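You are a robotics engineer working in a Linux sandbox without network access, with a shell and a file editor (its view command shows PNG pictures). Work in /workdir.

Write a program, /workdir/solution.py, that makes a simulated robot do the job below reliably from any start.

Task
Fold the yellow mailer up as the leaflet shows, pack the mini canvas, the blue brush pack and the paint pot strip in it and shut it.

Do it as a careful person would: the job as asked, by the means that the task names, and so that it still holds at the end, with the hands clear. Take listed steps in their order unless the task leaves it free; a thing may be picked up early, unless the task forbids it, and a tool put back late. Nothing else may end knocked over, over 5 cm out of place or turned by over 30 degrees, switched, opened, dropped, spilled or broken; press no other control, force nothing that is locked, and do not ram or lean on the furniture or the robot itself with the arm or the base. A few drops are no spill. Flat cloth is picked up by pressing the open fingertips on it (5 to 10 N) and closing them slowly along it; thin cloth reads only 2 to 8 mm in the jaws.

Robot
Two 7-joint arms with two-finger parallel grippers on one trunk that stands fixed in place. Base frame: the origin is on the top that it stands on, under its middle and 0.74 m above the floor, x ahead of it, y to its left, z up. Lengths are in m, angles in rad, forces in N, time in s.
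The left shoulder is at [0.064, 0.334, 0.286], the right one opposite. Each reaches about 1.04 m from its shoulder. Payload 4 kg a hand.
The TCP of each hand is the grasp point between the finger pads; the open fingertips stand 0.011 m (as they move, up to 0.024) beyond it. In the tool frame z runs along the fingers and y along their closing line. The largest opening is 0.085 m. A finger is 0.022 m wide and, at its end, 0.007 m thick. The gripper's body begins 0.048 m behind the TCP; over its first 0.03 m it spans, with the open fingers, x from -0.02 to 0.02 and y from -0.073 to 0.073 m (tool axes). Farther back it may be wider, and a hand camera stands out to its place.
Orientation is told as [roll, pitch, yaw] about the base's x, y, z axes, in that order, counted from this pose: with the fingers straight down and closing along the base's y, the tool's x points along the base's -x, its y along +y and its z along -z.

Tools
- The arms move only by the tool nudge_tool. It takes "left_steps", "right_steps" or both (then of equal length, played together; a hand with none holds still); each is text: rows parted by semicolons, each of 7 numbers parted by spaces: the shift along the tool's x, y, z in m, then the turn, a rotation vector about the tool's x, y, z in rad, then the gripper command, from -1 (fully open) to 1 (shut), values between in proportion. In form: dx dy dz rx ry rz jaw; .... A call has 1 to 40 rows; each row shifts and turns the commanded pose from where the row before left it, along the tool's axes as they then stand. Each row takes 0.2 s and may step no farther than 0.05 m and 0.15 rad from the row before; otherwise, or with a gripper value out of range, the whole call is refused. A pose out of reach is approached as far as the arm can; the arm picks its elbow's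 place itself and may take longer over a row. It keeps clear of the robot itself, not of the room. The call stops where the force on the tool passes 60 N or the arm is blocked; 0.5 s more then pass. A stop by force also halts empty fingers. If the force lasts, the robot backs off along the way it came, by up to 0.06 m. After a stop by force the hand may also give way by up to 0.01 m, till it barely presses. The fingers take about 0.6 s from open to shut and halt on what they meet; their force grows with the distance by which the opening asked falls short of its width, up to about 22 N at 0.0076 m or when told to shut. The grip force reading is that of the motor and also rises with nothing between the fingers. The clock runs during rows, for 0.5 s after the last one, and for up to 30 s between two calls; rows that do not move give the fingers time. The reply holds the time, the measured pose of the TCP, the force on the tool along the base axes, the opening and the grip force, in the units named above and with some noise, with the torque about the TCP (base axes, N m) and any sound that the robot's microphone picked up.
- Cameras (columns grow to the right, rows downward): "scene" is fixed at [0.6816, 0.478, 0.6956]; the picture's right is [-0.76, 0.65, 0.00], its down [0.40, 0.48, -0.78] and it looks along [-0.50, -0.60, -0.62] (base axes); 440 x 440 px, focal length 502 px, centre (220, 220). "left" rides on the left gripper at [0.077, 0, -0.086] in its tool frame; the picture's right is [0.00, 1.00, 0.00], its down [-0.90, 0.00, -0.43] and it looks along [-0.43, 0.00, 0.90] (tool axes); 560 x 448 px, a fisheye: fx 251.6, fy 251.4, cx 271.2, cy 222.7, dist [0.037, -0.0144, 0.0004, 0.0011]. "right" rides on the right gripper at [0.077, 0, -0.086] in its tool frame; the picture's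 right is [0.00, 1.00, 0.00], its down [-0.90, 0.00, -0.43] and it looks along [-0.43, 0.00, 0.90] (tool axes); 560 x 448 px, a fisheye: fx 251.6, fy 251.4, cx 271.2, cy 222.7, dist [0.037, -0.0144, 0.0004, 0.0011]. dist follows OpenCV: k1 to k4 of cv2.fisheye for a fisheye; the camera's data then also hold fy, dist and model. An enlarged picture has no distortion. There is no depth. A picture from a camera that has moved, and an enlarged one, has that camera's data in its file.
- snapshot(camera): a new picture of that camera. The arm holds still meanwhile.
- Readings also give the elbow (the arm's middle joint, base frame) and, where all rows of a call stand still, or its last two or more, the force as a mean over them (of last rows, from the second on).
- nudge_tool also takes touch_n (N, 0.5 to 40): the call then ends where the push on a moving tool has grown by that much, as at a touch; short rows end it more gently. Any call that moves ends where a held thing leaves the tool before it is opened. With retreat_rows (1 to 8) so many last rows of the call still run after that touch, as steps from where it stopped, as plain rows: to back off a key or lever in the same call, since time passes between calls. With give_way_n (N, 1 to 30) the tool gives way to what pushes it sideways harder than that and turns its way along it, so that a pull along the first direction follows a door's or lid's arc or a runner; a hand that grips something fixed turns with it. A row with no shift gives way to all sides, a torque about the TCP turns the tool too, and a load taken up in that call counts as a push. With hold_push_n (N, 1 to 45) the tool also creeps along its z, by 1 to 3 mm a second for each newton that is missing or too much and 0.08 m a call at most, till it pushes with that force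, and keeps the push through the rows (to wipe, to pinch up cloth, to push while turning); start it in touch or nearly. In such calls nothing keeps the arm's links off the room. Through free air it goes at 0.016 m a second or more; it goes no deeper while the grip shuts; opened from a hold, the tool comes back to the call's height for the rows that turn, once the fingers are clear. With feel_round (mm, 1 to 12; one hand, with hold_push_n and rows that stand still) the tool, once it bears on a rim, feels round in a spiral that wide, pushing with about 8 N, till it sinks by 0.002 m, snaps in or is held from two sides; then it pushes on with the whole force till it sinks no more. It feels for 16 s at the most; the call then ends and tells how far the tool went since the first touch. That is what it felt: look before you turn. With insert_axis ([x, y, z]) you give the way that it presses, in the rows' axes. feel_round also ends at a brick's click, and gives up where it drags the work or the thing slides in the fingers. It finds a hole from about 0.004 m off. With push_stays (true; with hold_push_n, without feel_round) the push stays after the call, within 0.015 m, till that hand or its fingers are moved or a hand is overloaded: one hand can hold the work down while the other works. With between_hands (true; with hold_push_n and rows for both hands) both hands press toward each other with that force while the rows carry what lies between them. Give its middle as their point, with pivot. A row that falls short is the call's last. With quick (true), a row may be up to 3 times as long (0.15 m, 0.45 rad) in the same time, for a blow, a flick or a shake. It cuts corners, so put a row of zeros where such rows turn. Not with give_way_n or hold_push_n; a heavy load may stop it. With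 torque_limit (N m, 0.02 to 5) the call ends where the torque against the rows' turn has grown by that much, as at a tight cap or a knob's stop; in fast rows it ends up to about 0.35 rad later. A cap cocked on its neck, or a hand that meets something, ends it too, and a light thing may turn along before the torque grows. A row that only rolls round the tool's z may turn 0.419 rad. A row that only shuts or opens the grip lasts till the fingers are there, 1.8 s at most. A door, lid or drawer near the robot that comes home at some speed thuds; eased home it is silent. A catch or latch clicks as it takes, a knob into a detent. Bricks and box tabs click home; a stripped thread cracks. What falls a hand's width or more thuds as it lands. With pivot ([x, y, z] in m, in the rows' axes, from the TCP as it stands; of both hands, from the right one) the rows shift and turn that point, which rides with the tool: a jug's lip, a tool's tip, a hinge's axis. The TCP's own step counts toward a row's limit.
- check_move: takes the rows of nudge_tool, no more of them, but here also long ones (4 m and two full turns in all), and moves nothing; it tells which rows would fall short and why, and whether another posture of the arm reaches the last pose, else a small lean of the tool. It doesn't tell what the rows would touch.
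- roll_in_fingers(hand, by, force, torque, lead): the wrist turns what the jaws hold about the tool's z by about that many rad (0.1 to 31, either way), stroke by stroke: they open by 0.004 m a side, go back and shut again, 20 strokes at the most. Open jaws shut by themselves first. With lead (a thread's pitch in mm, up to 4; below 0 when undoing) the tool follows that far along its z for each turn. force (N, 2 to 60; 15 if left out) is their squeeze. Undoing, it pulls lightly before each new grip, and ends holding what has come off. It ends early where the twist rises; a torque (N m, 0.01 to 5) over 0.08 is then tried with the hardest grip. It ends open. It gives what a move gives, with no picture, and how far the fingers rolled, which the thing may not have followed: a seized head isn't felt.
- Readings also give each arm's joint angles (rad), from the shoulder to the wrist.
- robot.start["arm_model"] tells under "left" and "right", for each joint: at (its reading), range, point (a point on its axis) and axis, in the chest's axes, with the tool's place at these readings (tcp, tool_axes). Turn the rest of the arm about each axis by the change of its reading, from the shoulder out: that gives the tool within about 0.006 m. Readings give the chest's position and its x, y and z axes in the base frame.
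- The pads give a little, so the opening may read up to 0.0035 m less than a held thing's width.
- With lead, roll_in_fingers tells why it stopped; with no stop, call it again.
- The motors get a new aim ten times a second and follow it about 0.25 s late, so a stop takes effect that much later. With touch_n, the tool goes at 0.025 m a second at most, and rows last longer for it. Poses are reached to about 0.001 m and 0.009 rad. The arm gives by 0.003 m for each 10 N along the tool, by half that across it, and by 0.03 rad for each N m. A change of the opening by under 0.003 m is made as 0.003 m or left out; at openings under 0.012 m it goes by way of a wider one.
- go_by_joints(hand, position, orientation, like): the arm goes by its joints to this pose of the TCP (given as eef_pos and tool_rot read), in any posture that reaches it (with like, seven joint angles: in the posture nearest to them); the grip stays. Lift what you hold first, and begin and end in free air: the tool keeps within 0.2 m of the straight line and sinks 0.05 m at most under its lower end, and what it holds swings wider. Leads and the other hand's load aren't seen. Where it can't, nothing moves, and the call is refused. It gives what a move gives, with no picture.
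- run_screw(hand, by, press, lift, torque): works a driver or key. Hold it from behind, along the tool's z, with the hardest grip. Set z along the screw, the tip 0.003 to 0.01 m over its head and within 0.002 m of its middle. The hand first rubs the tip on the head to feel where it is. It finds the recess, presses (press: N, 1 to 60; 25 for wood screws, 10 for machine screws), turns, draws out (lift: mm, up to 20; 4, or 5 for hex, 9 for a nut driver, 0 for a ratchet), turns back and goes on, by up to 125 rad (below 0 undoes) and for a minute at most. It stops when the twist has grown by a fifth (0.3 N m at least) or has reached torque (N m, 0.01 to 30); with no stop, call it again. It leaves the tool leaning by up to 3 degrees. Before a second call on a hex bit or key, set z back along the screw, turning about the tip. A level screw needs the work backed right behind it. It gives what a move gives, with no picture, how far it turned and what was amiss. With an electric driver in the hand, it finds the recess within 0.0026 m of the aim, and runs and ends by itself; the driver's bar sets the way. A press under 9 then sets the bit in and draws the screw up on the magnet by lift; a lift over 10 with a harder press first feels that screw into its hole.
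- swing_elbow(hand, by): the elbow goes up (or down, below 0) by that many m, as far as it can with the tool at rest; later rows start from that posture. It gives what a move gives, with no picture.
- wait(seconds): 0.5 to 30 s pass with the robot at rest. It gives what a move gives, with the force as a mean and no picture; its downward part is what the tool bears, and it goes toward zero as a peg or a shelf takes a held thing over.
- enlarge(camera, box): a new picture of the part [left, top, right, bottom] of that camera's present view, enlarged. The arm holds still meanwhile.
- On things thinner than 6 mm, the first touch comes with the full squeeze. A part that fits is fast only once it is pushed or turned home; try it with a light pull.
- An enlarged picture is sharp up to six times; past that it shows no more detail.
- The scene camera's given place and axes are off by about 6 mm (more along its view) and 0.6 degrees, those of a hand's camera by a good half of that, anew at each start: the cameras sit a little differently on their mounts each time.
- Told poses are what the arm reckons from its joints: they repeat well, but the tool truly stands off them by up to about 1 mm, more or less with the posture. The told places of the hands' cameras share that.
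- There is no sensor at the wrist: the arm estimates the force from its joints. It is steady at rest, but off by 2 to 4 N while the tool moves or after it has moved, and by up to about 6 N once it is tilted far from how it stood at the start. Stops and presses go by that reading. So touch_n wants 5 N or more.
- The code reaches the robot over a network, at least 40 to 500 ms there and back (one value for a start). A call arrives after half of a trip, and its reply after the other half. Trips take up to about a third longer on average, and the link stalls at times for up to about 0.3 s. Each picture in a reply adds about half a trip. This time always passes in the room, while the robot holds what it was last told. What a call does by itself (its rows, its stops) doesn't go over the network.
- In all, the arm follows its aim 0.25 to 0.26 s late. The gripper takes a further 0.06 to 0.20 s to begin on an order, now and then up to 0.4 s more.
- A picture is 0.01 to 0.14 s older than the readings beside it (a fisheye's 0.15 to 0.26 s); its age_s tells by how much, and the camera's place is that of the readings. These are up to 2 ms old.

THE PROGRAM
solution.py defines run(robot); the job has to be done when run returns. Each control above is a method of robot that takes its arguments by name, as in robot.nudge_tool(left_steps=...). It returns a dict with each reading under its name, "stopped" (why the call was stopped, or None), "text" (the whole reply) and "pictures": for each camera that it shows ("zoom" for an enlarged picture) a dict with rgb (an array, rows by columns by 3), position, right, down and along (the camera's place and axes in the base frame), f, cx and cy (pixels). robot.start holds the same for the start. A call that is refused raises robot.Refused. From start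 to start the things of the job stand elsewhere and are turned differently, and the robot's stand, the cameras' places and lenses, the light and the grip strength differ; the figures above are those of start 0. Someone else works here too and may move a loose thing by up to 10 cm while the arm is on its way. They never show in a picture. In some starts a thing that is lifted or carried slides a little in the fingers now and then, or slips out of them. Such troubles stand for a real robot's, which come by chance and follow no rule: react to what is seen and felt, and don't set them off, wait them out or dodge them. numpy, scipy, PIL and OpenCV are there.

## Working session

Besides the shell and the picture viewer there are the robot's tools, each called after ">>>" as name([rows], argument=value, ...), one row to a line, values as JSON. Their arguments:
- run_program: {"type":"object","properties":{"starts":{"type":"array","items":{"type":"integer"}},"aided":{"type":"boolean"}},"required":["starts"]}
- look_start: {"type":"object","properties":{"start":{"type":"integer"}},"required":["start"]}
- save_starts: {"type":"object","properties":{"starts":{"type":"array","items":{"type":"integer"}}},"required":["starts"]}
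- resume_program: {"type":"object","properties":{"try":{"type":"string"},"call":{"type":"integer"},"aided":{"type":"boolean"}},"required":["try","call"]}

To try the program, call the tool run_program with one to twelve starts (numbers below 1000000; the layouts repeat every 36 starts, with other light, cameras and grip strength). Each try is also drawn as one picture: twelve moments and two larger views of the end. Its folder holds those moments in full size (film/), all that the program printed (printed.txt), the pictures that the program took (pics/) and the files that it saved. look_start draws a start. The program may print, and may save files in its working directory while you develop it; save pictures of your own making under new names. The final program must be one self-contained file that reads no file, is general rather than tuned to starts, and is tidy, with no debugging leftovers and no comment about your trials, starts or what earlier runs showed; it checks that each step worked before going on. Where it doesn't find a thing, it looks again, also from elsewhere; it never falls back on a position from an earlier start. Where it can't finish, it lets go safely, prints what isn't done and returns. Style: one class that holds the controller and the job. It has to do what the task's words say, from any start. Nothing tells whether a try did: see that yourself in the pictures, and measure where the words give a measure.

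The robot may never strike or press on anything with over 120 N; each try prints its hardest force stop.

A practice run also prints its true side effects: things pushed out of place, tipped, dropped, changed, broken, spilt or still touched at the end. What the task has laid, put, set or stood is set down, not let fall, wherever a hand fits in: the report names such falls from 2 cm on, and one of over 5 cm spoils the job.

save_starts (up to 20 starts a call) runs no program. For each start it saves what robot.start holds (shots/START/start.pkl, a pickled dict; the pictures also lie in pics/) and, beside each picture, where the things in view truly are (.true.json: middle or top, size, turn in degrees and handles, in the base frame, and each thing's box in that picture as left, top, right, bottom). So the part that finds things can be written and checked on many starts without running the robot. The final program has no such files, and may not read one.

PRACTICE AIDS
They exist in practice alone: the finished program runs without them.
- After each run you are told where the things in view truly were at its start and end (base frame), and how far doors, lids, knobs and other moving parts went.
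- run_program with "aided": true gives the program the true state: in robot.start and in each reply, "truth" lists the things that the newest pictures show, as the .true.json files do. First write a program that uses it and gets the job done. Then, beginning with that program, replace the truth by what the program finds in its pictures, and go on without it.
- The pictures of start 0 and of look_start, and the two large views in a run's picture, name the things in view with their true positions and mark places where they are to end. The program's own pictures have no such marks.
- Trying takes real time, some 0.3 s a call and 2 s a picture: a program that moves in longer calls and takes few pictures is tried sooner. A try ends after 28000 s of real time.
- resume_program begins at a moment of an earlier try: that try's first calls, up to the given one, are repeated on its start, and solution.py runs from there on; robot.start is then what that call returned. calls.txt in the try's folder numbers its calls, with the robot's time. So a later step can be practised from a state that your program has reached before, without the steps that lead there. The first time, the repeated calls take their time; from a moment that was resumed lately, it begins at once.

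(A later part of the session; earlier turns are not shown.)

```bash
cd /workdir; ls; ls runs | tail -15; wc -l dev/job.py; sed -n 1,420p dev/job.py
```

```text
dev
pics
runs
shots
solution.py
start0
068_start195
068_start196
068_start204
069_start209
069_start210
069_start213
069_start220
069_start221
069_start222
069_start229
069_start230
069_start231
069_start233
069_start237
069_start240
1314 dev/job.py
"""Folds the yellow mailer, packs the three art things in it and shuts it.

The mailer's frame has its origin under the middle of the floor, y toward the lid and x along the front wall.
A pose is (TCP position, tool axes, opening); a place on the table is (x, y, yaw).
"""
import contextlib
import itertools
import re

import cv2
import numpy as np
from scipy.optimize import least_squares
from scipy.spatial import cKDTree
from scipy.spatial.transform import Rotation

DEG = np.pi / 180
EX, EY, EZ = np.eye(3)
OPEN = 0.085
UPPER_ARM = 0.42
FOREARM = 0.315
WRIST = 0.31
REACH = 0.72
FINGER = 0.011
HALF = 0.0015
LOW = 0.07
HIGH = 0.32
GIVE = 0.0005
CELL = 0.005
HAND = {1: 'left', -1: 'right'}
SIDE = {'left': 1, 'right': -1}
SHOULDER = {'left': np.array([0.064, 0.334, 0.286]), 'right': np.array([0.064, -0.334, 0.286])}
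RECTANGLE = np.array([[1, 1], [-1, 1], [-1, -1], [1, -1]])
PILLARS = np.array([[0, 0], [0.062, 0.334], [0.062, -0.334]])
LID_CREASE = np.array([0, 0.0653, 0.0764])
ITEMS = {'mini canvas': (0.080, 0.054, 0.016),
         'blue brush pack': (0.140, 0.034, 0.016),
         'paint pot strip': (0.143, 0.027, 0.018)}
# Where the left hand looks over the table from, mirrored for the right one: x, y and the yaw in degrees.
STATIONS = [(0.35, 0.52, 0), (0.36, 0.17, 0), (0.30, -0.04, -90), (0.27, -0.04, -160)]
# The table, the card and the brush pack as grounds for an item: colour, and how many mm of it show round the item.
GROUNDS = [((80, 92, 106), 9), ((140, 105, 35), 9), ((40, 55, 85), 1)]
# The way of the fingertip that rolls a side wall: x and z in mm, the hand's lean in degrees, the opening in mm.
ROLL = [(190, 90, 45, 83), (158, 120, 45, 83), (124, 132, 45, 83), (88, 134, 45, 83), (64, 127, 45, 83),
        (50, 115, 45, 83), (38, 93, 32, 82), (36.5, 66, 15, 73), (44, 46.5, 0, 62), (53.4, 34, 0, 52.6),
        (61.5, 27, 0, 44.5), (68, 25, 0, 38), (75, 24, 0, 31), (82, 24, 0, 24), (89, 25, 0, 17), (95, 26, 0, 10),
        (105, 27, 0, 0)]
# Balls that fill the hand: x and y from the fingertips' middle, height over them, radius.
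HULL = np.array([(0, 0.05, 0.055, 0.024), (0, -0.05, 0.055, 0.024), (0, 0.05, 0.09, 0.026), (0, -0.05, 0.09, 0.026),
                 (0.077, 0, 0.105, 0.032), (0.07, 0, 0.16, 0.04), (-0.035, 0, 0.12, 0.032), (0, 0, 0.15, 0.048),
                 (0, 0, 0.22, 0.048), (0, 0, 0.29, 0.052)])


# ---- geometry ----

def turn(vector):
    return Rotation.from_rotvec(vector).as_matrix()


def wrap(angle):
    return (angle + np.pi) % (2 * np.pi) - np.pi


def first(row):
    return row[0]


def unit(vector):
    return np.asarray(vector, float) / np.linalg.norm(vector)


def tilted(a, b, degrees):
    """The direction a, swung by so many degrees toward b."""
    return np.asarray(a) * np.cos(degrees * DEG) + np.asarray(b) * np.sin(degrees * DEG)


def tool_axes(along, camera):
    z = unit(along)
    x = unit(camera - z * (z @ camera))
    return np.column_stack([x, np.cross(z, x), z])


def tip_reach(width):
    """How far the fingertips stand beyond the TCP at this opening."""
    return np.sqrt(0.0575 ** 2 - (width / 2 - 0.0057) ** 2) - 0.033


def placed(place, points):
    """Points of a thing's own frame in the base frame."""
    return np.asarray(points) @ turn(EZ * place[2]).T + [place[0], place[1], 0]


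def moved(pose, old, new):
    """The pose carried along with a thing that goes from one place to another."""
    return placed([*new[:2], new[2] - old[2]], pose[0] - [*old[:2], 0]), turn(EZ * (new[2] - old[2])) @ pose[1], pose[2]


def raised(pose, height):
    return (np.array([*pose[0][:2], max(height, pose[0][2])]), *pose[1:])


def grid(centre, half, step):
    x, y = (np.arange(-(h // step), h // step + 1) * step for h in np.broadcast_to(half, 2))
    return np.stack(np.meshgrid(centre[0] + x, centre[1] + y, indexing='ij'), -1)


def lifted(cells, height):
    return np.concatenate([cells, np.full((*cells.shape[:-1], 1), height)], -1)


def blank():
    """The mailer's panels, each with its parent, a point of its crease, the crease's axis and points of its rim."""
    def whole(half):
        return half + [(-x, y) for x, y in half[::-1]]

    front = [(0, -127.5), (8, -130.5), (11, -138.5), (99.8, -138.5), (99.8, -64)]
    ear = [(99.8, 67), (159.4, 67), (159.4, 120.5), (133, 134.5), (99.8, 137)]
    inner = [(185.1, -61.5), (258, -58), (260, -34), (258, -15), (258, 15), (260, 34), (258, 58), (185.1, 61.5)]
    wing = [(92, 143), (112, 147), (130, 159), (144.5, 175), (158, 195), (158, 234), (92, 257)]
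    panels = {
        'floor': (None, (0, 0), (0, 0), whole([(103.4, -64), (103.4, 64)])),
        'front': ('floor', (0, -64), (0, -1), whole(front)),
        'back': ('floor', (0, 64), (0, 1), whole([(99.8, 64), (99.8, 138.9)])),
        'lid': ('back', (0, 138.9), (0, 1), whole([(92, 138.9), (92, 263.6)])),
        'tuck': ('lid', (0, 263.6), (0, 1), whole([(87.4, 263.6), (87.4, 312), (81.5, 326.5), (67, 332)]))}
    for side in HAND:
        for name, parent, crease, rim in (
                ('front ear', 'front', 99.8, [(x, -y) for x, y in ear]),
                ('back ear', 'back', 99.8, ear),
                ('outer', 'floor', 103.4, [(103.4, -65.5), (178.3, -65.5), (178.3, 65.5), (103.4, 65.5)]),
                ('top', ('outer', side), 178.3, [(178.3, -65.5), (185.1, -65.5), (185.1, 65.5), (178.3, 65.5)]),
                ('inner', ('top', side), 185.1, inner),
                ('wing', 'lid', 92, wing)):
            panels[name, side] = (parent, (side * crease, 0), (side, 0), [(side * x, y) for x, y in rim])
    for name, (parent, crease, out, corners) in panels.items():
        corners = lifted(np.array(corners) / 1000, 0)
        rim = np.vstack([np.linspace(a, b, int(np.linalg.norm(b - a) / 0.007) + 2)
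                         for a, b in zip(corners, np.roll(corners, -1, 0)) if np.any(a != b)])
        panels[name] = (parent, np.array([*crease, 0]) / 1000, np.cross([*out, 0], EZ), rim)
    return panels


PANELS = blank()


def rims(place, angles, eye=EZ):
    """The rim of each panel, on the face that is turned to the eye."""
    frames, result = {None: (turn(EZ * place[2]), np.array([*place[:2], HALF]))}, []
    folds = turn([panel[2] * angles[name] * DEG for name, panel in PANELS.items()])
    for fold, (name, (parent, crease, _, rim)) in zip(folds, PANELS.items()):
        axes, origin = frames[parent]
        axes, origin = frames[name] = axes @ fold, origin + axes @ (crease - fold @ crease)
        result.append(origin + (rim + EZ * np.copysign(HALF, (eye - origin) @ axes[:, 2])) @ axes.T)
    return result


def spots(place, angles, shares):
    """Points spread over the panels, at these shares of the way from their middles to their rims."""
    return np.vstack([rim.mean(0) + share * (rim[::5] - rim.mean(0))
                      for rim in rims(place, angles) for share in shares])


# ---- pictures ----

def project(picture, points, mount):
    """Where these points show in the picture; mount is the camera's shift and turn from its told pose."""
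    axes = np.column_stack([picture['right'], picture['down'], picture['along']])
    seen = ((points - picture['position']) @ axes - mount[:3]) @ turn(mount[3:])
    off = np.hypot(seen[..., 0], seen[..., 1]) + 1e-9
    angle = np.arctan2(off, seen[..., 2])
    if 'dist' in picture:
        radius = angle * np.polyval([*picture['dist'][::-1], 1], np.minimum(angle, 1.4) ** 2)
    else:
        radius = np.tan(np.minimum(angle, 1.4))
    focal = [picture['f'], picture.get('fy', picture['f'])]
    return seen[..., :2] * (radius / off)[..., None] * focal + [picture['cx'] - 0.5, picture['cy'] - 0.5]


def sample(image, pixels):
    return cv2.remap(image, pixels.astype(np.float32), None, cv2.INTER_LINEAR)


def hues(rgb):
    """Warmth, green tint and brightness, on a scale on which the light only adds a constant."""
    return np.log(rgb + 4) @ np.float32([[1, -0.6, 0], [0, 1.2, 0.8], [-1, -0.6, 0]])


def classify(picture):
    """Adds to a picture how yellow each pixel is, and which pixels show card, the blue table or something pale."""
    rgb = cv2.GaussianBlur(np.asarray(picture['rgb'], np.float32), (0, 0), 0.8)
    warmth, tint, _ = hues(rgb).transpose(2, 0, 1)
    card = (warmth > 0.6) & (tint > 0.27)
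    plain = (abs(tint) < 0.12) & (rgb[..., 2] > 56)
    table = plain & (abs(warmth + 0.2) < 0.35)
    table &= warmth < np.percentile(np.r_[warmth[table], 0], 25) + 0.22
    pale = plain & ~table & (abs(warmth - 0.2) < 0.45) & (rgb[..., 1] > np.median(np.r_[rgb[table][:, 1], 100]))
    return dict(picture, colour=rgb, tone=rgb @ np.float32([0.5, 0.5, -1]),
                card=np.float32(card), table=np.float32(table), pale=np.float32(pale))


def outlines(picture, place, angles, mount):
    parts = rims(place, angles, picture['position'])
    return np.split(project(picture, np.vstack(parts), mount), np.cumsum([len(part) for part in parts[:-1]]))


def filled(shape, polygons):
    mask = np.zeros(shape, np.uint8)
    for polygon in polygons:
        cv2.fillPoly(mask, [np.int32(np.round(polygon * 8))], 1, shift=3)
    return mask


def card_edges(picture, polygons, reach):
    """Seeks card against table across the expected silhouette: at which rim points, their normals, and the edge."""
    points = np.vstack(polygons)
    before, after = (np.vstack([np.roll(polygon, k, 0) for polygon in polygons]) - points for k in (1, -1))
    normals = (before - after)[:, ::-1] * [1, -1]
    normals /= np.linalg.norm(normals, axis=1, keepdims=True) + 1e-9
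    across = points[:, None] + normals[:, None] * np.array([-6, -2.5, 2.5, 6])[:, None]
    covered = sample(filled(picture['tone'].shape, polygons), across).astype(int)
    outer = (abs(covered @ [1, 1, -1, -1]) == 2) & (np.sum(before * after, 1) < -1)
    normals *= (covered[:, 1] - covered[:, 2])[:, None]
    steps = np.arange(-reach - 3, reach + 4)
    lines = points[:, None] + normals[:, None] * steps[:, None]
    card, table = sample(picture['card'], lines), sample(cv2.dilate(picture['table'], np.ones((5, 5))), lines)
    drop = -np.gradient(sample(picture['tone'], lines), axis=1)
    fits = (card[:, :-6] > 0.9) & (card[:, 6:] < 0.1) & (table[:, 6:] > 0.9)
    fits &= drop[:, 3:-3] >= np.maximum(drop[:, 2:-4], drop[:, 4:-2])
    score = fits * drop[:, 3:-3] / (1 + abs(steps[3:-3]) / reach)
    found = np.flatnonzero(outer & (score.max(1) > 4))
    best = score[found].argmax(1) + 3
    a, b, c = (drop[found, best + k] for k in (-1, 0, 1))
    offset = steps[best] + (c - a) / (2 * (2 * b - a - c) + 1e-6)
    return found, normals[found], points[found] + normals[found] * offset[:, None]


def pattern(name, x, y, base):
    """The colours of an item's top and of what it lies on at this height, at these places of its own frame (mm)."""
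    ground, margin = GROUNDS[np.searchsorted([0.001, 0.03], base)]
    rgb = np.zeros((*x.shape, 3), np.float32) + np.float32(ground)
    length, width, _ = np.array(ITEMS[name]) * 500
    top = (abs(x) < length) & (abs(y) < width)
    if name == 'mini canvas':
        rgb[top] = 235, 230, 215
        rgb[np.hypot(abs(x) - 14, (y + 4) / 1.3) < 9] = 235, 205, 105
        rgb[np.hypot(np.minimum(abs(x - 2), abs(abs(x + 1) - 27)), (y - 12) / 1.6) < 4.5] = 115, 120, 85
    elif name == 'blue brush pack':
        rgb[top] = 50, 88, 145
        rgb[(abs(x + 36) < 27) & (abs(y) < 10) | (abs(x - 32) < 31) & (abs(y) < 5)] = 115, 128, 160
    else:
        for k, colour in enumerate(((230, 205, 80), (92, 122, 178), (105, 145, 82), (225, 152, 148), (228, 228, 215))):
            rgb[np.hypot(x - 29 * (k - 2), y) < width] = colour
    return rgb, (abs(x) < length + margin) & (abs(y) < width + margin)


def match(name, view, cells, yaws, base):
    """The best likeness of an item in a view from above, and its place."""
    def soft(rgb):
        return hues(cv2.GaussianBlur(rgb, (0, 0), max(0.0025 / step, 0.85)))

    step, best = cells[1, 0, 0] - cells[0, 0, 0], (0, np.zeros(3))
    view, own = soft(view), grid((0, 0), ITEMS[name][0] / 2 + 0.012, step)
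    for yaw in yaws:
        rgb, mask = pattern(name, *(own @ turn(EZ * yaw)[:2, :2] * 1000).transpose(2, 0, 1), base)
        score = cv2.matchTemplate(view, soft(rgb), cv2.TM_CCOEFF_NORMED, mask=np.float32(mask))
        score[~(abs(score) <= 1)] = 0
        row, column = np.unravel_index(score.argmax(), score.shape)
        if score[row, column] > best[0]:
            best = score[row, column], np.r_[cells[row + len(own) // 2, column + len(own) // 2], yaw]
    return best


class Packer:
    def __init__(self, robot):
        self.robot = robot
        self.state = robot.start
        self.aim = {hand: self.pose(hand) for hand in SIDE}
        self.clicks = 0
        self.mounts = dict.fromkeys(('left', 'right', 'scene'), np.zeros(6))
        self.place = np.array([0.25, 0.0, 0.0])
        self.angles = dict.fromkeys(PANELS, 0.0)
        self.slack = {}
        self.items = {}
        self.cells = grid((0.27, 0), (0.45, 0.95), CELL)
        self.free = self.tall = self.zone = np.zeros(self.cells.shape[:2], bool)
        self.stands = np.zeros((0, 2))
        self.wall = 0.56
        self.edge = self.sites = self.dock = None
        self.stack = 0.0

    # ---- arms ----

    def call(self, name, **arguments):
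        reply = getattr(self.robot, name)(**arguments)
        if 'left_eef_pos' in reply:
            self.state = reply
        self.clicks += sum(line.count('click') for line in reply['text'].splitlines() if line.startswith('heard'))
        return reply

    def pose(self, hand):
        axes = Rotation.from_euler('xyz', self.state[hand + '_tool_rot']).as_matrix() @ np.diag([-1., 1, -1])
        return np.array(self.state[hand + '_eef_pos']), axes, min(self.state[hand + '_gripper_width'], OPEN)

    def resync(self, hand):
        self.aim[hand] = self.pose(hand)[:2] + self.aim[hand][2:]

    @staticmethod
    def divide(start, way, step):
        """The way in pieces that are short enough for one row each."""
        poses = [start]
        for q, to, width in way:
            p, axes, _ = poses[-1]
            spin = Rotation.from_matrix(axes.T @ to).as_rotvec()
            n = max(1, int(np.ceil(max(np.linalg.norm(q - p) / step, np.linalg.norm(spin) / 0.14))))
            poses += [(p + (q - p) * k / n, axes @ turn(spin * k / n), width) for k in range(1, n + 1)]
        return poses[1:]

    @staticmethod
    def rows(poses):
        return ';'.join('%.6f %.6f %.6f %.6f %.6f %.6f %.3f' % (
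            *(axes.T @ (q - p)), *Rotation.from_matrix(axes.T @ to).as_rotvec(), 1 - 2 * width / OPEN)
            for (p, axes, _), (q, to, width) in zip(poses, poses[1:]))

    def move(self, hand, way, step=0.045, **options):
        """Takes the hand through these poses, or with touch_n up to a touch; tells whether it touched."""
        way = self.divide(self.aim[hand], way, step)
        while way:
            part, way = way[:40], way[40:]
            reply = self.call('nudge_tool', **{hand + '_steps': self.rows([self.aim[hand]] + part)}, **options)
            self.aim[hand], stop = part[-1], reply['stopped']
            if not stop and 'out of reach' not in reply['text']:
                continue
            self.resync(hand)
            if not stop:
                if np.linalg.norm(self.aim[hand][0] - part[-1][0]) > 0.008:
                    raise RuntimeError('the %s hand fell short' % hand)
                way = self.divide(self.aim[hand], way, 0.045)
            elif 'left the tool' in stop:
                row = re.search(r'row (\d+)', stop)
                way = self.divide(self.aim[hand], part[int(row.group(1)) - 1 if row else -1:] + way, 0.045)
            elif 'touch_n' in options:
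                return True
            else:
                raise RuntimeError('the %s hand was %s' % (hand, stop))
        return False

    def shift(self, hand, by, **options):
        p, axes, width = self.aim[hand]
        return self.move(hand, [(p + by, axes, width)], **options)

    def grip(self, hand, width):
        self.move(hand, [(*self.aim[hand][:2], width)])

    @staticmethod
    def polar(hand, pose):
        """The wrist's distance and bearing from the shoulder, the height, the yaw from that bearing, the lean."""
        p, axes, _ = pose
        wrist = p - WRIST * axes[:, 2] - SHOULDER[hand]
        bearing = np.arctan2(wrist[1], wrist[0])
        lean = np.cross(-EZ, axes[:, 2])
        lean *= np.arccos(np.clip(-axes[2, 2], -1, 1)) / (np.linalg.norm(lean) + 1e-12)
        x = turn(-lean) @ axes[:, 0]
        return np.array([np.hypot(*wrist[:2]), bearing, p[2], wrap(np.arctan2(x[1], x[0]) - bearing), *lean[:2]])

    def swing(self, hand, start, end, bulge=0.0):
        """A way that takes the wrist round its shoulder and never turns it through its stop.

        It keeps well short of the wall, and does not come down beside a thing that stands on the table.
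        """
        a, b = self.polar(hand, start), self.polar(hand, end)
        wound = -SIDE[hand] * self.state[hand + '_joint angles'][6]
        a[3] = wound + wrap(a[3] - wound)
        n = int(max(abs(bulge) / 0.015, *np.abs(b - a) / [0.04, 0.08, 0.04, 0.12, 0.12, 0.12])) + 1
        way = []
        for share in np.arange(1, n) / n:
            radius, bearing, height, yaw, *lean = a + share * (b - a)
            radius = np.clip(radius + bulge * np.sin(share * np.pi), min(radius, 0.28), max(radius, 0.66))
            axes = turn([*lean, 0]) @ tool_axes(-EZ, tilted(EX, EY, (yaw + bearing) / DEG))
            p = SHOULDER[hand] + radius * tilted(EX, EY, bearing / DEG) + WRIST * axes[:, 2]
            p[0] = min(p[0], 0.5, self.wall - 0.145)
            room = np.linalg.norm(self.stands - p[:2], axis=1).min(initial=1)
            p[2] = np.clip(HIGH + 0.1 - room, height, max(a[2], b[2]))
            way.append((p, axes, end[2]))
        return self.divide(start, way + [end], 0.045)

    def rise(self, hand, height):
        """Takes the hand straight up to this height, or as high as the arm reaches there."""
        p, axes, _ = self.aim[hand]
        wrist = p - WRIST * axes[:, 2] - SHOULDER[hand]
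        height = min(height, p[2] - wrist[2] + np.sqrt(max(0, REACH ** 2 - wrist[:2] @ wrist[:2])))
        if self.pose(hand)[0][2] < height - 0.003:
            self.move(hand, [raised(self.aim[hand], height)])
        self.resync(hand)

    def descent(self, hand, pose, over):
        """The way across at the height `over` and down to the pose, slowly at the end."""
        way = self.swing(hand, self.aim[hand], raised(pose, over))
        if pose[0][2] < over:
            way += [raised(pose, min(pose[0][2] + gap, over)) for gap in (0.03, 0.02, 0.01, 0)]
        return way

    def travel(self, hand, pose, over):
        self.rise(hand, over)
        self.move(hand, self.descent(hand, pose, over))

    def reaches(self, hand, way):
        way = [self.aim[hand]] + way[::-(len(way) // 20 + 1)][::-1]
        return 'every row is in reach' in self.call('check_move', **{hand + '_steps': self.rows(way)})['text']

    def raise_elbow(self, hand):
        """Brings the elbow back over the line from the shoulder to the wrist where it has drifted off."""
        bearing = self.polar(hand, self.aim[hand])[1]
        if abs((self.state[hand + '_elbow'] - SHOULDER[hand]) @ tilted(EY, -EX, bearing / DEG)) > 0.06:
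            self.call('swing_elbow', hand=hand, by=0.3)

    def unwind(self, hand):
        """Gives the arm its plain posture again where the upper arm is twisted or the wrist flipped; for free air."""
        self.raise_elbow(hand)
        joints = self.state[hand + '_joint angles']
        if abs(joints[2]) > 0.4 or joints[5] < 0:
            _, bearing, _, yaw, *_ = self.polar(hand, self.aim[hand])
```

```bash
cd /workdir; sed -n 420,860p dev/job.py
```

```text
            _, bearing, _, yaw, *_ = self.polar(hand, self.aim[hand])
            with contextlib.suppress(self.robot.Refused):
                self.call('go_by_joints', hand=hand, position=self.state[hand + '_eef_pos'],
                          orientation=self.state[hand + '_tool_rot'],
                          like=[-SIDE[hand] * bearing, 0.2, 0, 1.55, 0, 1.4, -SIDE[hand] * yaw])
            self.resync(hand)

    def hover(self, hand, x, y, height=HIGH, yaw=0):
        """Brings the open hand upright over this point, its camera on the side given by yaw."""
        pose = np.array([x, y, height]), tool_axes(-EZ, tilted(EX, EY, yaw)), OPEN
        if np.linalg.norm(self.aim[hand][0] - pose[0]) + np.linalg.norm(self.aim[hand][1] - pose[1]) > 0.03:
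            self.rise(hand, height)
            if self.state[hand + '_joint angles'][5] < 0:
                self.unwind(hand)
            self.travel(hand, pose, height)
            self.unwind(hand)

    def park(self, hand):
        self.hover(hand, 0.35, SIDE[hand] * 0.52)

    def withdraw(self, hand):
        """Takes the hand up and aside, to where its camera still sees the mailer."""
        self.hover(hand, 0.38, self.place[1] + SIDE[hand] * 0.3)

    def both(self, leave):
        """Parks or withdraws both hands, first the one that is farther over on the other's side."""
        for hand in sorted(SIDE, key=lambda hand: SIDE[hand] * self.aim[hand][0][1]):
            leave(hand)

    def press(self, hand, force):
        """Presses straight down and keeps pressing till the hand is moved again."""
        self.call('nudge_tool', **{hand + '_steps': self.rows([self.aim[hand]] * 9)},
                  hold_push_n=force, push_stays=True, insert_axis=list(-self.aim[hand][1][2]))
        p, axes, width = self.aim[hand]
        self.aim[hand] = np.r_[p[:2], self.pose(hand)[0][2] - force * GIVE], axes, width

    def at(self, tips, along, camera, width=0.0):
        """The pose with the middle of the fingertips at this point; all in the mailer's frame."""
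        axes = turn(EZ * self.place[2]) @ tool_axes(along, np.asarray(camera, float))
        return placed(self.place, tips) - tip_reach(width) * axes[:, 2], axes, width

    def approach(self, hand, pose, over=0.20):
        """Goes above a pose on the mailer, looks again and comes down to it."""
        before = self.place
        self.travel(hand, raised(pose, over), over)
        self.raise_elbow(hand)
        self.locate()
        self.travel(hand, moved(pose, before, self.place), over)

    # ---- seeing the mailer ----

    def snapshot(self, camera):
        if camera != 'scene':
            return classify(dict(self.call('snapshot', camera=camera)['pictures'][camera], camera=camera))
        whole = self.robot.start['pictures']['scene']
        pixels = project(whole, spots(self.place, self.angles, [1.8]), self.mounts[camera])
        corners = np.clip([pixels.min(0) - 10, pixels.max(0) + 10], 0, whole['rgb'].shape[1::-1])
        reply = self.call('enlarge', camera=camera, box=[int(value) for value in corners.flat])
        return classify(dict(reply['pictures']['zoom'], camera=camera))

    def shown(self, pictures, layer, points):
        return np.array([sample(picture[layer], project(picture, points, self.mounts[picture['camera']]))
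                         for picture in pictures])

    def search(self, pictures, half, yaws):
        """Puts the model where it covers the most card and the least table."""
        for step in (0.03, 0.01):
            own, centres = spots(np.zeros(3), self.angles, [0.8]), grid(self.place, half, step).reshape(-1, 2)
            scores = []
            for yaw in self.place[2] + yaws:
                points = placed([0, 0, yaw], own) + lifted(centres, 0)[:, None]
                card, table = (self.shown(pictures, layer, points) for layer in ('card', 'table'))
                scores.append((card - table).sum((0, 2)))
            k, centre = np.unravel_index(np.argmax(scores), np.shape(scores))
            self.place = np.r_[centres[centre], wrap(self.place[2] + yaws[k])]
            half, yaws = 0.035, np.arange(-9, 10, 3) * DEG

    def fit(self, pictures, cameras=()):
        """Moves the model, and these cameras, till its silhouette lies on the edges in the pictures."""
        scale = np.r_[0.03, 0.03, 0.15, list(self.slack.values()), np.tile([0.004] * 3 + [0.007] * 3, len(cameras))]

        def model(change):
            shift, folds, mounts = np.split(change * scale, [3, 3 + len(self.slack)])
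            angles = {name: self.angles[name] + by for name, by in zip(self.slack, folds)}
            mounts = {name: self.mounts[name] + by for name, by in zip(cameras, mounts.reshape(-1, 6))}
            return self.place + shift, {**self.angles, **angles}, {**self.mounts, **mounts}

        def polygons(change):
            place, angles, mounts = model(change)
            return [outlines(picture, place, angles, mounts[picture['camera']]) for picture in pictures]

        def residuals(change):
            miss = np.concatenate([np.sum((np.vstack(shape)[found] - edge) * normals, 1)
                                   for shape, (found, normals, edge) in zip(polygons(change), edges)])
            return np.r_[miss / np.sqrt(1 + (4 * miss / reach) ** 2) / 2, change]

        change = np.zeros(len(scale))
        for reach in (40, 32, 16, 8, 4) if cameras else (16, 8, 4):
            edges = [card_edges(picture, shape, reach) for picture, shape in zip(pictures, polygons(change))]
            change = least_squares(residuals, change, max_nfev=6, x_scale='jac').x
        self.place, self.angles, self.mounts = model(change)
        return sum(len(found) for found, _, _ in edges)

    def mismatch(self, pictures, angles):
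        """How many pixels show card outside the model's silhouette or table inside it."""
        total = 0
        for picture in pictures:
            polygons = outlines(picture, self.place, angles, self.mounts[picture['camera']])
            total += np.where(filled(picture['tone'].shape, polygons), picture['table'], picture['card']).sum()
        return total

    def locate(self, loose=True):
        """Fits the model to new pictures of all cameras; a loose mailer that is not there is sought round about."""
        for wide in (False, True):
            pictures = [self.snapshot(camera) for camera in self.mounts]
            points = spots(self.place, self.angles, [0.8])[None]
            table, card = (self.shown(pictures, layer, points).sum() for layer in ('table', 'card'))
            if wide or loose and table > 0.15 * card:
                self.search(pictures, 0.3 if wide else 0.13, np.arange(-48, 49, 12) * DEG)
            if self.fit(pictures) >= 25 or not loose:
                return pictures
        raise RuntimeError('the mailer is not in sight')

    def expect(self, angles, slack=5):
        self.angles = {**self.angles, **angles}
        self.slack.update(dict.fromkeys(angles, slack))

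    def measure(self, name, expected):
        """The angle at which this panel is seen; the expected one where the pictures allow it."""
        self.expect({name: expected})
        pictures = self.locate(loose=False)
        trials = np.r_[self.angles[name], np.arange(0, 121, 10)]
        costs = np.array([self.mismatch(pictures, {**self.angles, name: angle}) for angle in trials])
        if costs[0] > costs.min() + np.clip(0.08 * np.ptp(costs), 100, 300):
            self.expect({name: trials[costs.argmin()]})
            self.fit(pictures)
        return self.angles[name]

    # ---- seeing the table and the items ----

    def find(self, name, picture, centre, half, base=0.0):
        """How surely and where an item is seen within `half` of the centre, lying at this height; 1 is sure enough."""
        def seek(cells, yaws):
            points = lifted(cv2.resize(cells, None, fx=2, fy=2), base + ITEMS[name][2])
            view = self.shown([picture], 'colour', points)[0]
            if faint:
                card, table = (self.shown([picture], layer, points)[0] > 0 for layer in ('card', 'table'))
                view[card] = np.median(view[table], 0) if table.any() else 0
            return match(name, cv2.resize(view, cells.shape[1::-1], interpolation=cv2.INTER_AREA), cells, yaws, base)

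        faint = name == 'blue brush pack' and not base  # blue on blue, which card in the view would outshine
        likeness, place = seek(grid(centre, np.add(half, 0.085), CELL), np.arange(0, 360, 10) * DEG)
        if likeness < 0.4:
            return 0, place
        likeness, place = seek(grid(place, ITEMS[name][0] / 2 + 0.022, 0.0015), place[2] + np.arange(-9, 10, 1.5) * DEG)
        return likeness / (0.58 if faint else 0.7), place

    def views(self, stations):
        pictures = []
        for side, hand in HAND.items():
            for x, y, yaw in stations:
                self.hover(hand, x, side * y, yaw=side * yaw)
                pictures.append(self.snapshot(hand))
            self.park(hand)
        return pictures

    def find_item(self, name, pictures):
        """Looks for an item on the table or the flat card: round its last place if it has one, else everywhere."""
        def region(picture):
            return (self.items[name], 0.12) if name in self.items else ((0.25, picture['position'][1]), 0.35)

        sure, place = max((self.find(name, picture, *region(picture), base)
                           for picture in pictures for base in (0, 2 * HALF)), key=first)
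        if sure > 1:
            self.items[name] = place

    def pixels(self, points):
        return ((points[:, :2] - self.cells[0, 0]) / CELL)[:, ::-1]

    def footprint(self, polygons, margin=0.0):
        mask = filled(self.free.shape, [self.pixels(polygon) for polygon in polygons])
        return cv2.distanceTransform(1 - mask, cv2.DIST_L2, 5) * CELL <= margin

    @staticmethod
    def corners(name, place):
        return placed(place, lifted(RECTANGLE * ITEMS[name][:2] / 2, 0))

    def map_table(self, pictures):
        """Notes where the table is bare, where tall things stand on it, where it ends and whether a wall is there."""
        points = lifted(self.cells, 0)
        table, card, pale = (self.shown(pictures, layer, points).max(0) > 0.5 for layer in ('table', 'card', 'pale'))
        things = rims(self.place, self.angles) + [self.corners(*item) for item in self.items.items()]
        covered = self.footprint(things, 0.025)
        self.free = cv2.morphologyEx(np.uint8(table | covered), cv2.MORPH_CLOSE, np.ones((3, 3))) > 0
        middle, floor = abs(self.cells[0, :, 1]) < 0.4, ~(table | card | pale | covered)
        ahead = (self.cells[:, 0, 0] > 0.3) & (table[:, middle].sum(1) <= floor[:, middle].sum(1) + 3)
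        self.edge = self.cells[np.argmax(ahead) if ahead.any() else -1, 0, 0] - CELL / 2
        self.free &= self.cells[..., 0] < self.edge
        other = (card | pale) & ~self.free & ~table & ~covered
        self.tall = cv2.morphologyEx(np.uint8(other), cv2.MORPH_OPEN, np.ones((9, 9))) > 0
        self.stands = self.cells[self.tall & (self.cells[..., 0] > 0.2) & (self.cells[..., 0] < self.edge - 0.03)]
        behind = abs(self.cells[:, 0, 0] - self.edge - 0.015) < 0.01
        self.wall = self.edge + 0.007 if self.tall[behind][:, middle].mean() > 0.4 else np.inf

    def survey(self):
        """Finds the flat mailer, sets the cameras right by its outline, finds the items and maps the table."""
        for hand in SIDE:
            self.rise(hand, HIGH)
        self.both(self.park)
        for aside in (0, 0.08):
            pictures = self.views([(x, y + aside, yaw) for x, y, yaw in STATIONS])
            self.search(pictures[1::2], (0.2, 0.45), np.arange(0, 360, 12) * DEG)
            if self.fit(pictures + [self.snapshot('scene')], list(self.mounts)) >= 300:
                self.account(pictures[:2] + pictures[4:6])
                return self.map_table(pictures)
            self.mounts = dict.fromkeys(self.mounts, np.zeros(6))
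        raise RuntimeError('the flat mailer was not found')

    # ---- folding ----

    def hold_floor(self, hand, x, y, camera, width=OPEN, force=20):
        self.approach(hand, self.at([x, y, 0.008], -EZ, camera, width))
        self.press(hand, force)

    def pinch(self, hand, pose):
        """Shuts the jaws at this pose; tells whether there is card between them."""
        self.move(hand, [pose] * 4)
        return self.pose(hand)[2] > 0.0015

    def crease(self, hand, name, action, least, expected=90):
        """Works a crease till it is seen to have taken."""
        for _ in range(4):
            try:
                action()
                guess = expected
            except RuntimeError as trouble:
                print('Trying the fold again: %s.' % trouble)
                guess = self.angles[name]
                self.grip(hand, max(self.aim[hand][2], 0.02))
            self.rise(hand, 0.20)
            if self.measure(name, guess) >= least:
                return
        raise RuntimeError('the fold %s does not stay' % (name,))

    def flap_pose(self, hinge, out, length, angle, lean, sway=0, overlap=None, preload=None):
        """The shut fingers against a flap that has risen by this angle from the table."""
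        if overlap is None:
            overlap = np.interp(angle, [25, 70], [0.003, 0.012])
        if preload is None:
            preload = np.interp(angle, [10, 60], [0.004, 0])
        flap, along, face = tilted(out, EZ, angle), tilted(-EZ, -out, lean), tilted(-out, EZ, lean)
        edge = hinge + flap * length + HALF * tilted(-EZ, out, angle)
        tips = edge + overlap * (along if angle + lean < 90 else -flap) + (preload - FINGER) * face
        return self.at(tips + EZ * 0.007 * abs(np.sin(sway * DEG)), tilted(along, EY, sway), -face)

    def lift_edge(self, hand, hinge, out, length, start, sway=0, extra=0.0):
        """Feels for the edge of a flap, pushes a fingertip against it and raises it by friction.

        The push goes deeper by `extra` where the arm is stretched out and gives more.
        """
        self.approach(hand, self.flap_pose(hinge, out, length, start, 0, sway, -0.008, -0.008))
        self.move(hand, [self.flap_pose(hinge, out, length, start, 0, sway, preload=-0.008),
                         self.flap_pose(hinge, out, length, start, 0, sway)], step=0.004)
        nominal = self.flap_pose(hinge, out, length, start, 0, sway, preload=0)
        felt = (self.pose(hand)[0] - nominal[0]) @ turn(EZ * self.place[2]) @ out
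        hinge = hinge + out * (np.clip(felt, -0.004, 0.002) - extra)
        self.move(hand, [self.flap_pose(hinge, out, length, a, 0, sway) for a in (start, 10, 20, 30, 40) if a >= start],
                  step=0.007)

    def overbend(self, hand, arc, seconds):
        self.move(hand, arc)
        self.call('wait', seconds=seconds)
        self.move(hand, arc[-2::-1][:7])

    def fold_front_wall(self):
        hinge, length, start = np.array([-0.022, -0.064, HALF]), 0.0745, self.angles['front']
        self.lift_edge('right', hinge, -EY, length, start, extra=0.0035)
        self.overbend('right', [self.flap_pose(hinge, -EY, length, a, np.interp(a, [50, 90, 140], [0, 12, 35]))
                                for a in (*range(50, 141, 10), 153) if a > start], 8)
        self.expect({('front ear', side): -12 for side in HAND})

    def fold_front_ear(self, side):
        """Takes the ear between the jaws from above and turns it about its crease."""
        hand, start = HAND[side], self.angles['front ear', side]

        def on_ear(angle, width):
            lean = 90 - self.angles['front']
            up, ear = tilted(EZ, -EY, lean), tilted(side * EX, tilted(EY, EZ, lean), angle)
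            return self.at([side * 0.0998, -0.064, HALF] + 0.046 * up + 0.044 * ear, -up, -ear, width)

        self.approach(hand, on_ear(start, 0.05))
        if not self.pinch(hand, on_ear(start, 0)):
            raise RuntimeError('the ear is not in the jaws')
        self.move(hand, [on_ear(start, 0.0045)] * 3)
        self.overbend(hand, [on_ear(a, 0.0045) for a in (*range(10, 151, 10), 158) if a > start], 5)
        self.move(hand, [on_ear(90, 0.025)] * 2)

    def fold_back_ear(self, side, hand, sway):
        hinge, length, start = np.array([side * 0.0998, 0.095, HALF]), 0.0591, self.angles['back ear', side]
        self.lift_edge(hand, hinge, side * EX, length, start, sway)
        self.overbend(hand, [self.flap_pose(hinge, side * EX, length, a, np.interp(a, [50, 110], [0, 30]), sway)
                             for a in range(50, 161, 10) if a > start], 1)
        self.move(hand, [self.flap_pose(hinge, side * EX, length, 75, 10, sway)])

    def bend_side(self, side):
        """Lifts the side's free edge, gets under it and carries the whole side round the outer wall's crease."""
        hand, out = HAND[side], side * EX

        def under(angle, radius=0.118):
            lean = np.interp(angle, [22, 25, 70], [25, 30, 45])
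            corner = 0.1034 * out + radius * tilted(out, EZ, angle)
            return self.at(corner + FINGER * tilted(out, -EZ, lean), tilted(-EZ, -out, lean), out)

        self.lift_edge(hand, np.array([side * 0.182, 0, HALF]), out, 0.076, 0)
        arc = [under(angle) for angle in np.linspace(25, 101, 12)]
        self.move(hand, [under(22, 0.126)] + arc, step=0.014)
        self.call('wait', seconds=2)
        self.move(hand, arc[-2::-1] + [under(25, 0.135)])
        self.expect({('top', side): 3, ('inner', side): 12}, 8)

    def raise_back_wall(self):
        """Pulls the wall up by the corner of its ear, which turns in the pinch, and keeps hold of it."""
        def on_ear(angle, width=0.0):
            along = tilted(-EZ, EY, angle / 6)
            corner = [0.0998, 0.064, HALF] + turn(EX * angle * DEG) @ [0, 0.052, 0.052]
            return self.at(corner + 0.006 * along, along, -EY, width)

        def pull(start, end, lag, drag):
            """The mailer is dragged along a little and the wall lags behind; tells whether the wall stands."""
            self.move('left', [on_ear(angle) for angle in np.arange(end, start, -2)[::-1]])
            self.place = self.place + turn(EZ * self.place[2]) @ [0, -drag, -6 * drag]
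            self.expect({'back': end - lag}, 4)
            self.locate(loose=False)
            p, _, width = self.pose('left')
            return width > 0.0015 and p[2] < on_ear(84)[0][2] and self.angles['back'] > 80

        self.expect({'lid': 0, 'tuck': 0, ('wing', 1): 0, ('wing', -1): 0}, 2)
        for _ in range(3):
            start = self.angles['back']
            self.approach('left', on_ear(start, 0.04))
            pulls = (start, 72, 13, 0.0065), (72, 93, 6, 0), (85, 95, 7, 0)
            if self.pinch('left', on_ear(start)) and any(pull(*values) for values in pulls):
                return
            self.grip('left', 0.04)
            self.rise('left', 0.20)
            self.measure('back', start)
        raise RuntimeError('the back wall did not come up')

    def roll_side(self, side):
        """One fingertip takes the inner wall over the ears and down, while the other comes to back the outer wall."""
        hand, out = HAND[side], side * EX

        def jaws(x, z, lean, width):
            tips = x * out + z * EZ + width / 2 * tilted(out, -EZ, lean)
            return self.at(tips / 1000, tilted(-EZ, -out, lean), -EY, width / 1000)

        self.approach(hand, jaws(240, 88, 45, 83), 0.24)
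        self.move(hand, [jaws(*knot) for knot in ROLL], step=0.012)
        for width in (0, 0.016):
            self.grip(hand, width)

    def lock_side(self, side):
        """Rolls a side up; the jaws bring its tabs over their slots, the palm presses them in and stays there."""
        hand, before = HAND[side], self.clicks
        for _ in range(2):
            self.roll_side(side)
            self.move(hand, [self.at([side * 0.1, 0, 0.01], -EZ, -EY, 0.016)], step=0.008)
            self.press(hand, 18)
            for light in (7, 10, 5, 12, 7):
                shut, parted = (*self.aim[hand][:2], 0), (*self.aim[hand][:2], 0.016)
                if self.clicks < before + 2:
                    self.move(hand, [shut] * 9, hold_push_n=light)
                    self.move(hand, [shut] * 6 + [parted] * 6, hold_push_n=28)
                if self.clicks >= before + 2:
                    self.expect({('outer', side): 90, ('top', side): 92, ('inner', side): 88,
                                 ('front ear', side): 90, ('back ear', side): 90}, 0.5)
                    return self.press(hand, 28)
            self.grip(hand, 0.07)
        raise RuntimeError('the tabs of a side wall did not click home')

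    def slide(self, hand, tips, camera, goal, via=()):
        """Slides the mailer to the goal by a pinch on a panel that stands upright."""
        for _ in range(4):
            if np.linalg.norm((self.place - goal) * [1, 1, 0.15]) < 0.012:
                return
            self.approach(hand, self.at(tips, -EZ, camera, 0.04))
            if self.pinch(hand, self.at(tips, -EZ, camera)):
                start, pose = self.place, self.aim[hand]
                places = np.vstack([*via, np.linspace(via[-1] if len(via) else start, goal, 6)[1:]])
                self.move(hand, [moved(pose, start, place) for place in places], step=0.02)
                self.place, via = np.array(goal), ()
            self.move(hand, [(*self.aim[hand][:2], 0.04)] * 2)
            self.rise(hand, 0.20)
            self.locate()
        raise RuntimeError('the mailer could not be slid to its place')

    def bring(self, goal):
        """Slides the mailer to the goal by its front wall."""
        self.both(self.withdraw)
        self.slide('right', [0, -0.0645, 0.04], -EX, goal)

    def fold_tray(self):
        walls, back, last = self.sites
        self.withdraw('right')
        self.hold_floor('left', 0.0, 0.042, turn(EZ * np.clip(np.pi / 2 - self.place[2], -0.25, 0.25)) @ EY)
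        self.crease('right', 'front', self.fold_front_wall, 78, 86)
        self.withdraw('right')
        self.bring(walls)
        for side in (-1, 1):
            hand = HAND[side]
            self.withdraw(hand)
            self.hold_floor(HAND[-side], -side * 0.035, 0.038, -EY)
            self.crease(hand, ('front ear', side), lambda: self.fold_front_ear(side), 75)
            if self.angles['back ear', side] < 75:
                self.crease(hand, ('back ear', side), lambda: self.fold_back_ear(side, hand, 18), 75)
            self.crease(hand, ('outer', side), lambda: self.bend_side(side), 25, 45)
        self.withdraw('left')
        if back[1] > walls[1] + 0.01:
            self.bring(back)
        self.hold_floor('right', -0.025, -0.008, -EY, 0.055, 28)
        self.raise_back_wall()
        self.rise('right', 0.24)
        self.shift('left', turn(EZ * self.place[2]) @ [0, 0.015, -0.002], step=0.004)
        self.place = np.r_[placed(self.place, [0, 0.01, 0])[:2], self.place[2]]
        self.lock_side(-1)
        self.grip('left', 0.03)
        self.rise('left', 0.24)
        if last[1] < back[1] - 0.01:
            self.slide('right', [-0.1, -0.005, 0.045], -EY, last)
            self.approach('right', self.at([-0.1, 0, 0.01], -EZ, -EY, 0.016))
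            self.press('right', 28)
        self.lock_side(1)
        self.expect({'front': 89.2, 'back': 89.2}, 0.5)

    # ---- shutting ----

    @staticmethod
    def on_tuck(lid, tuck, x, depth):
        """A point of the tuck flap and the flap's direction, at these angles of the two creases."""
        flap = tilted(EZ, -EY, lid + tuck)
        return LID_CREASE + x * EX + 0.1247 * tilted(EZ, -EY, lid) + depth * flap, flap
```

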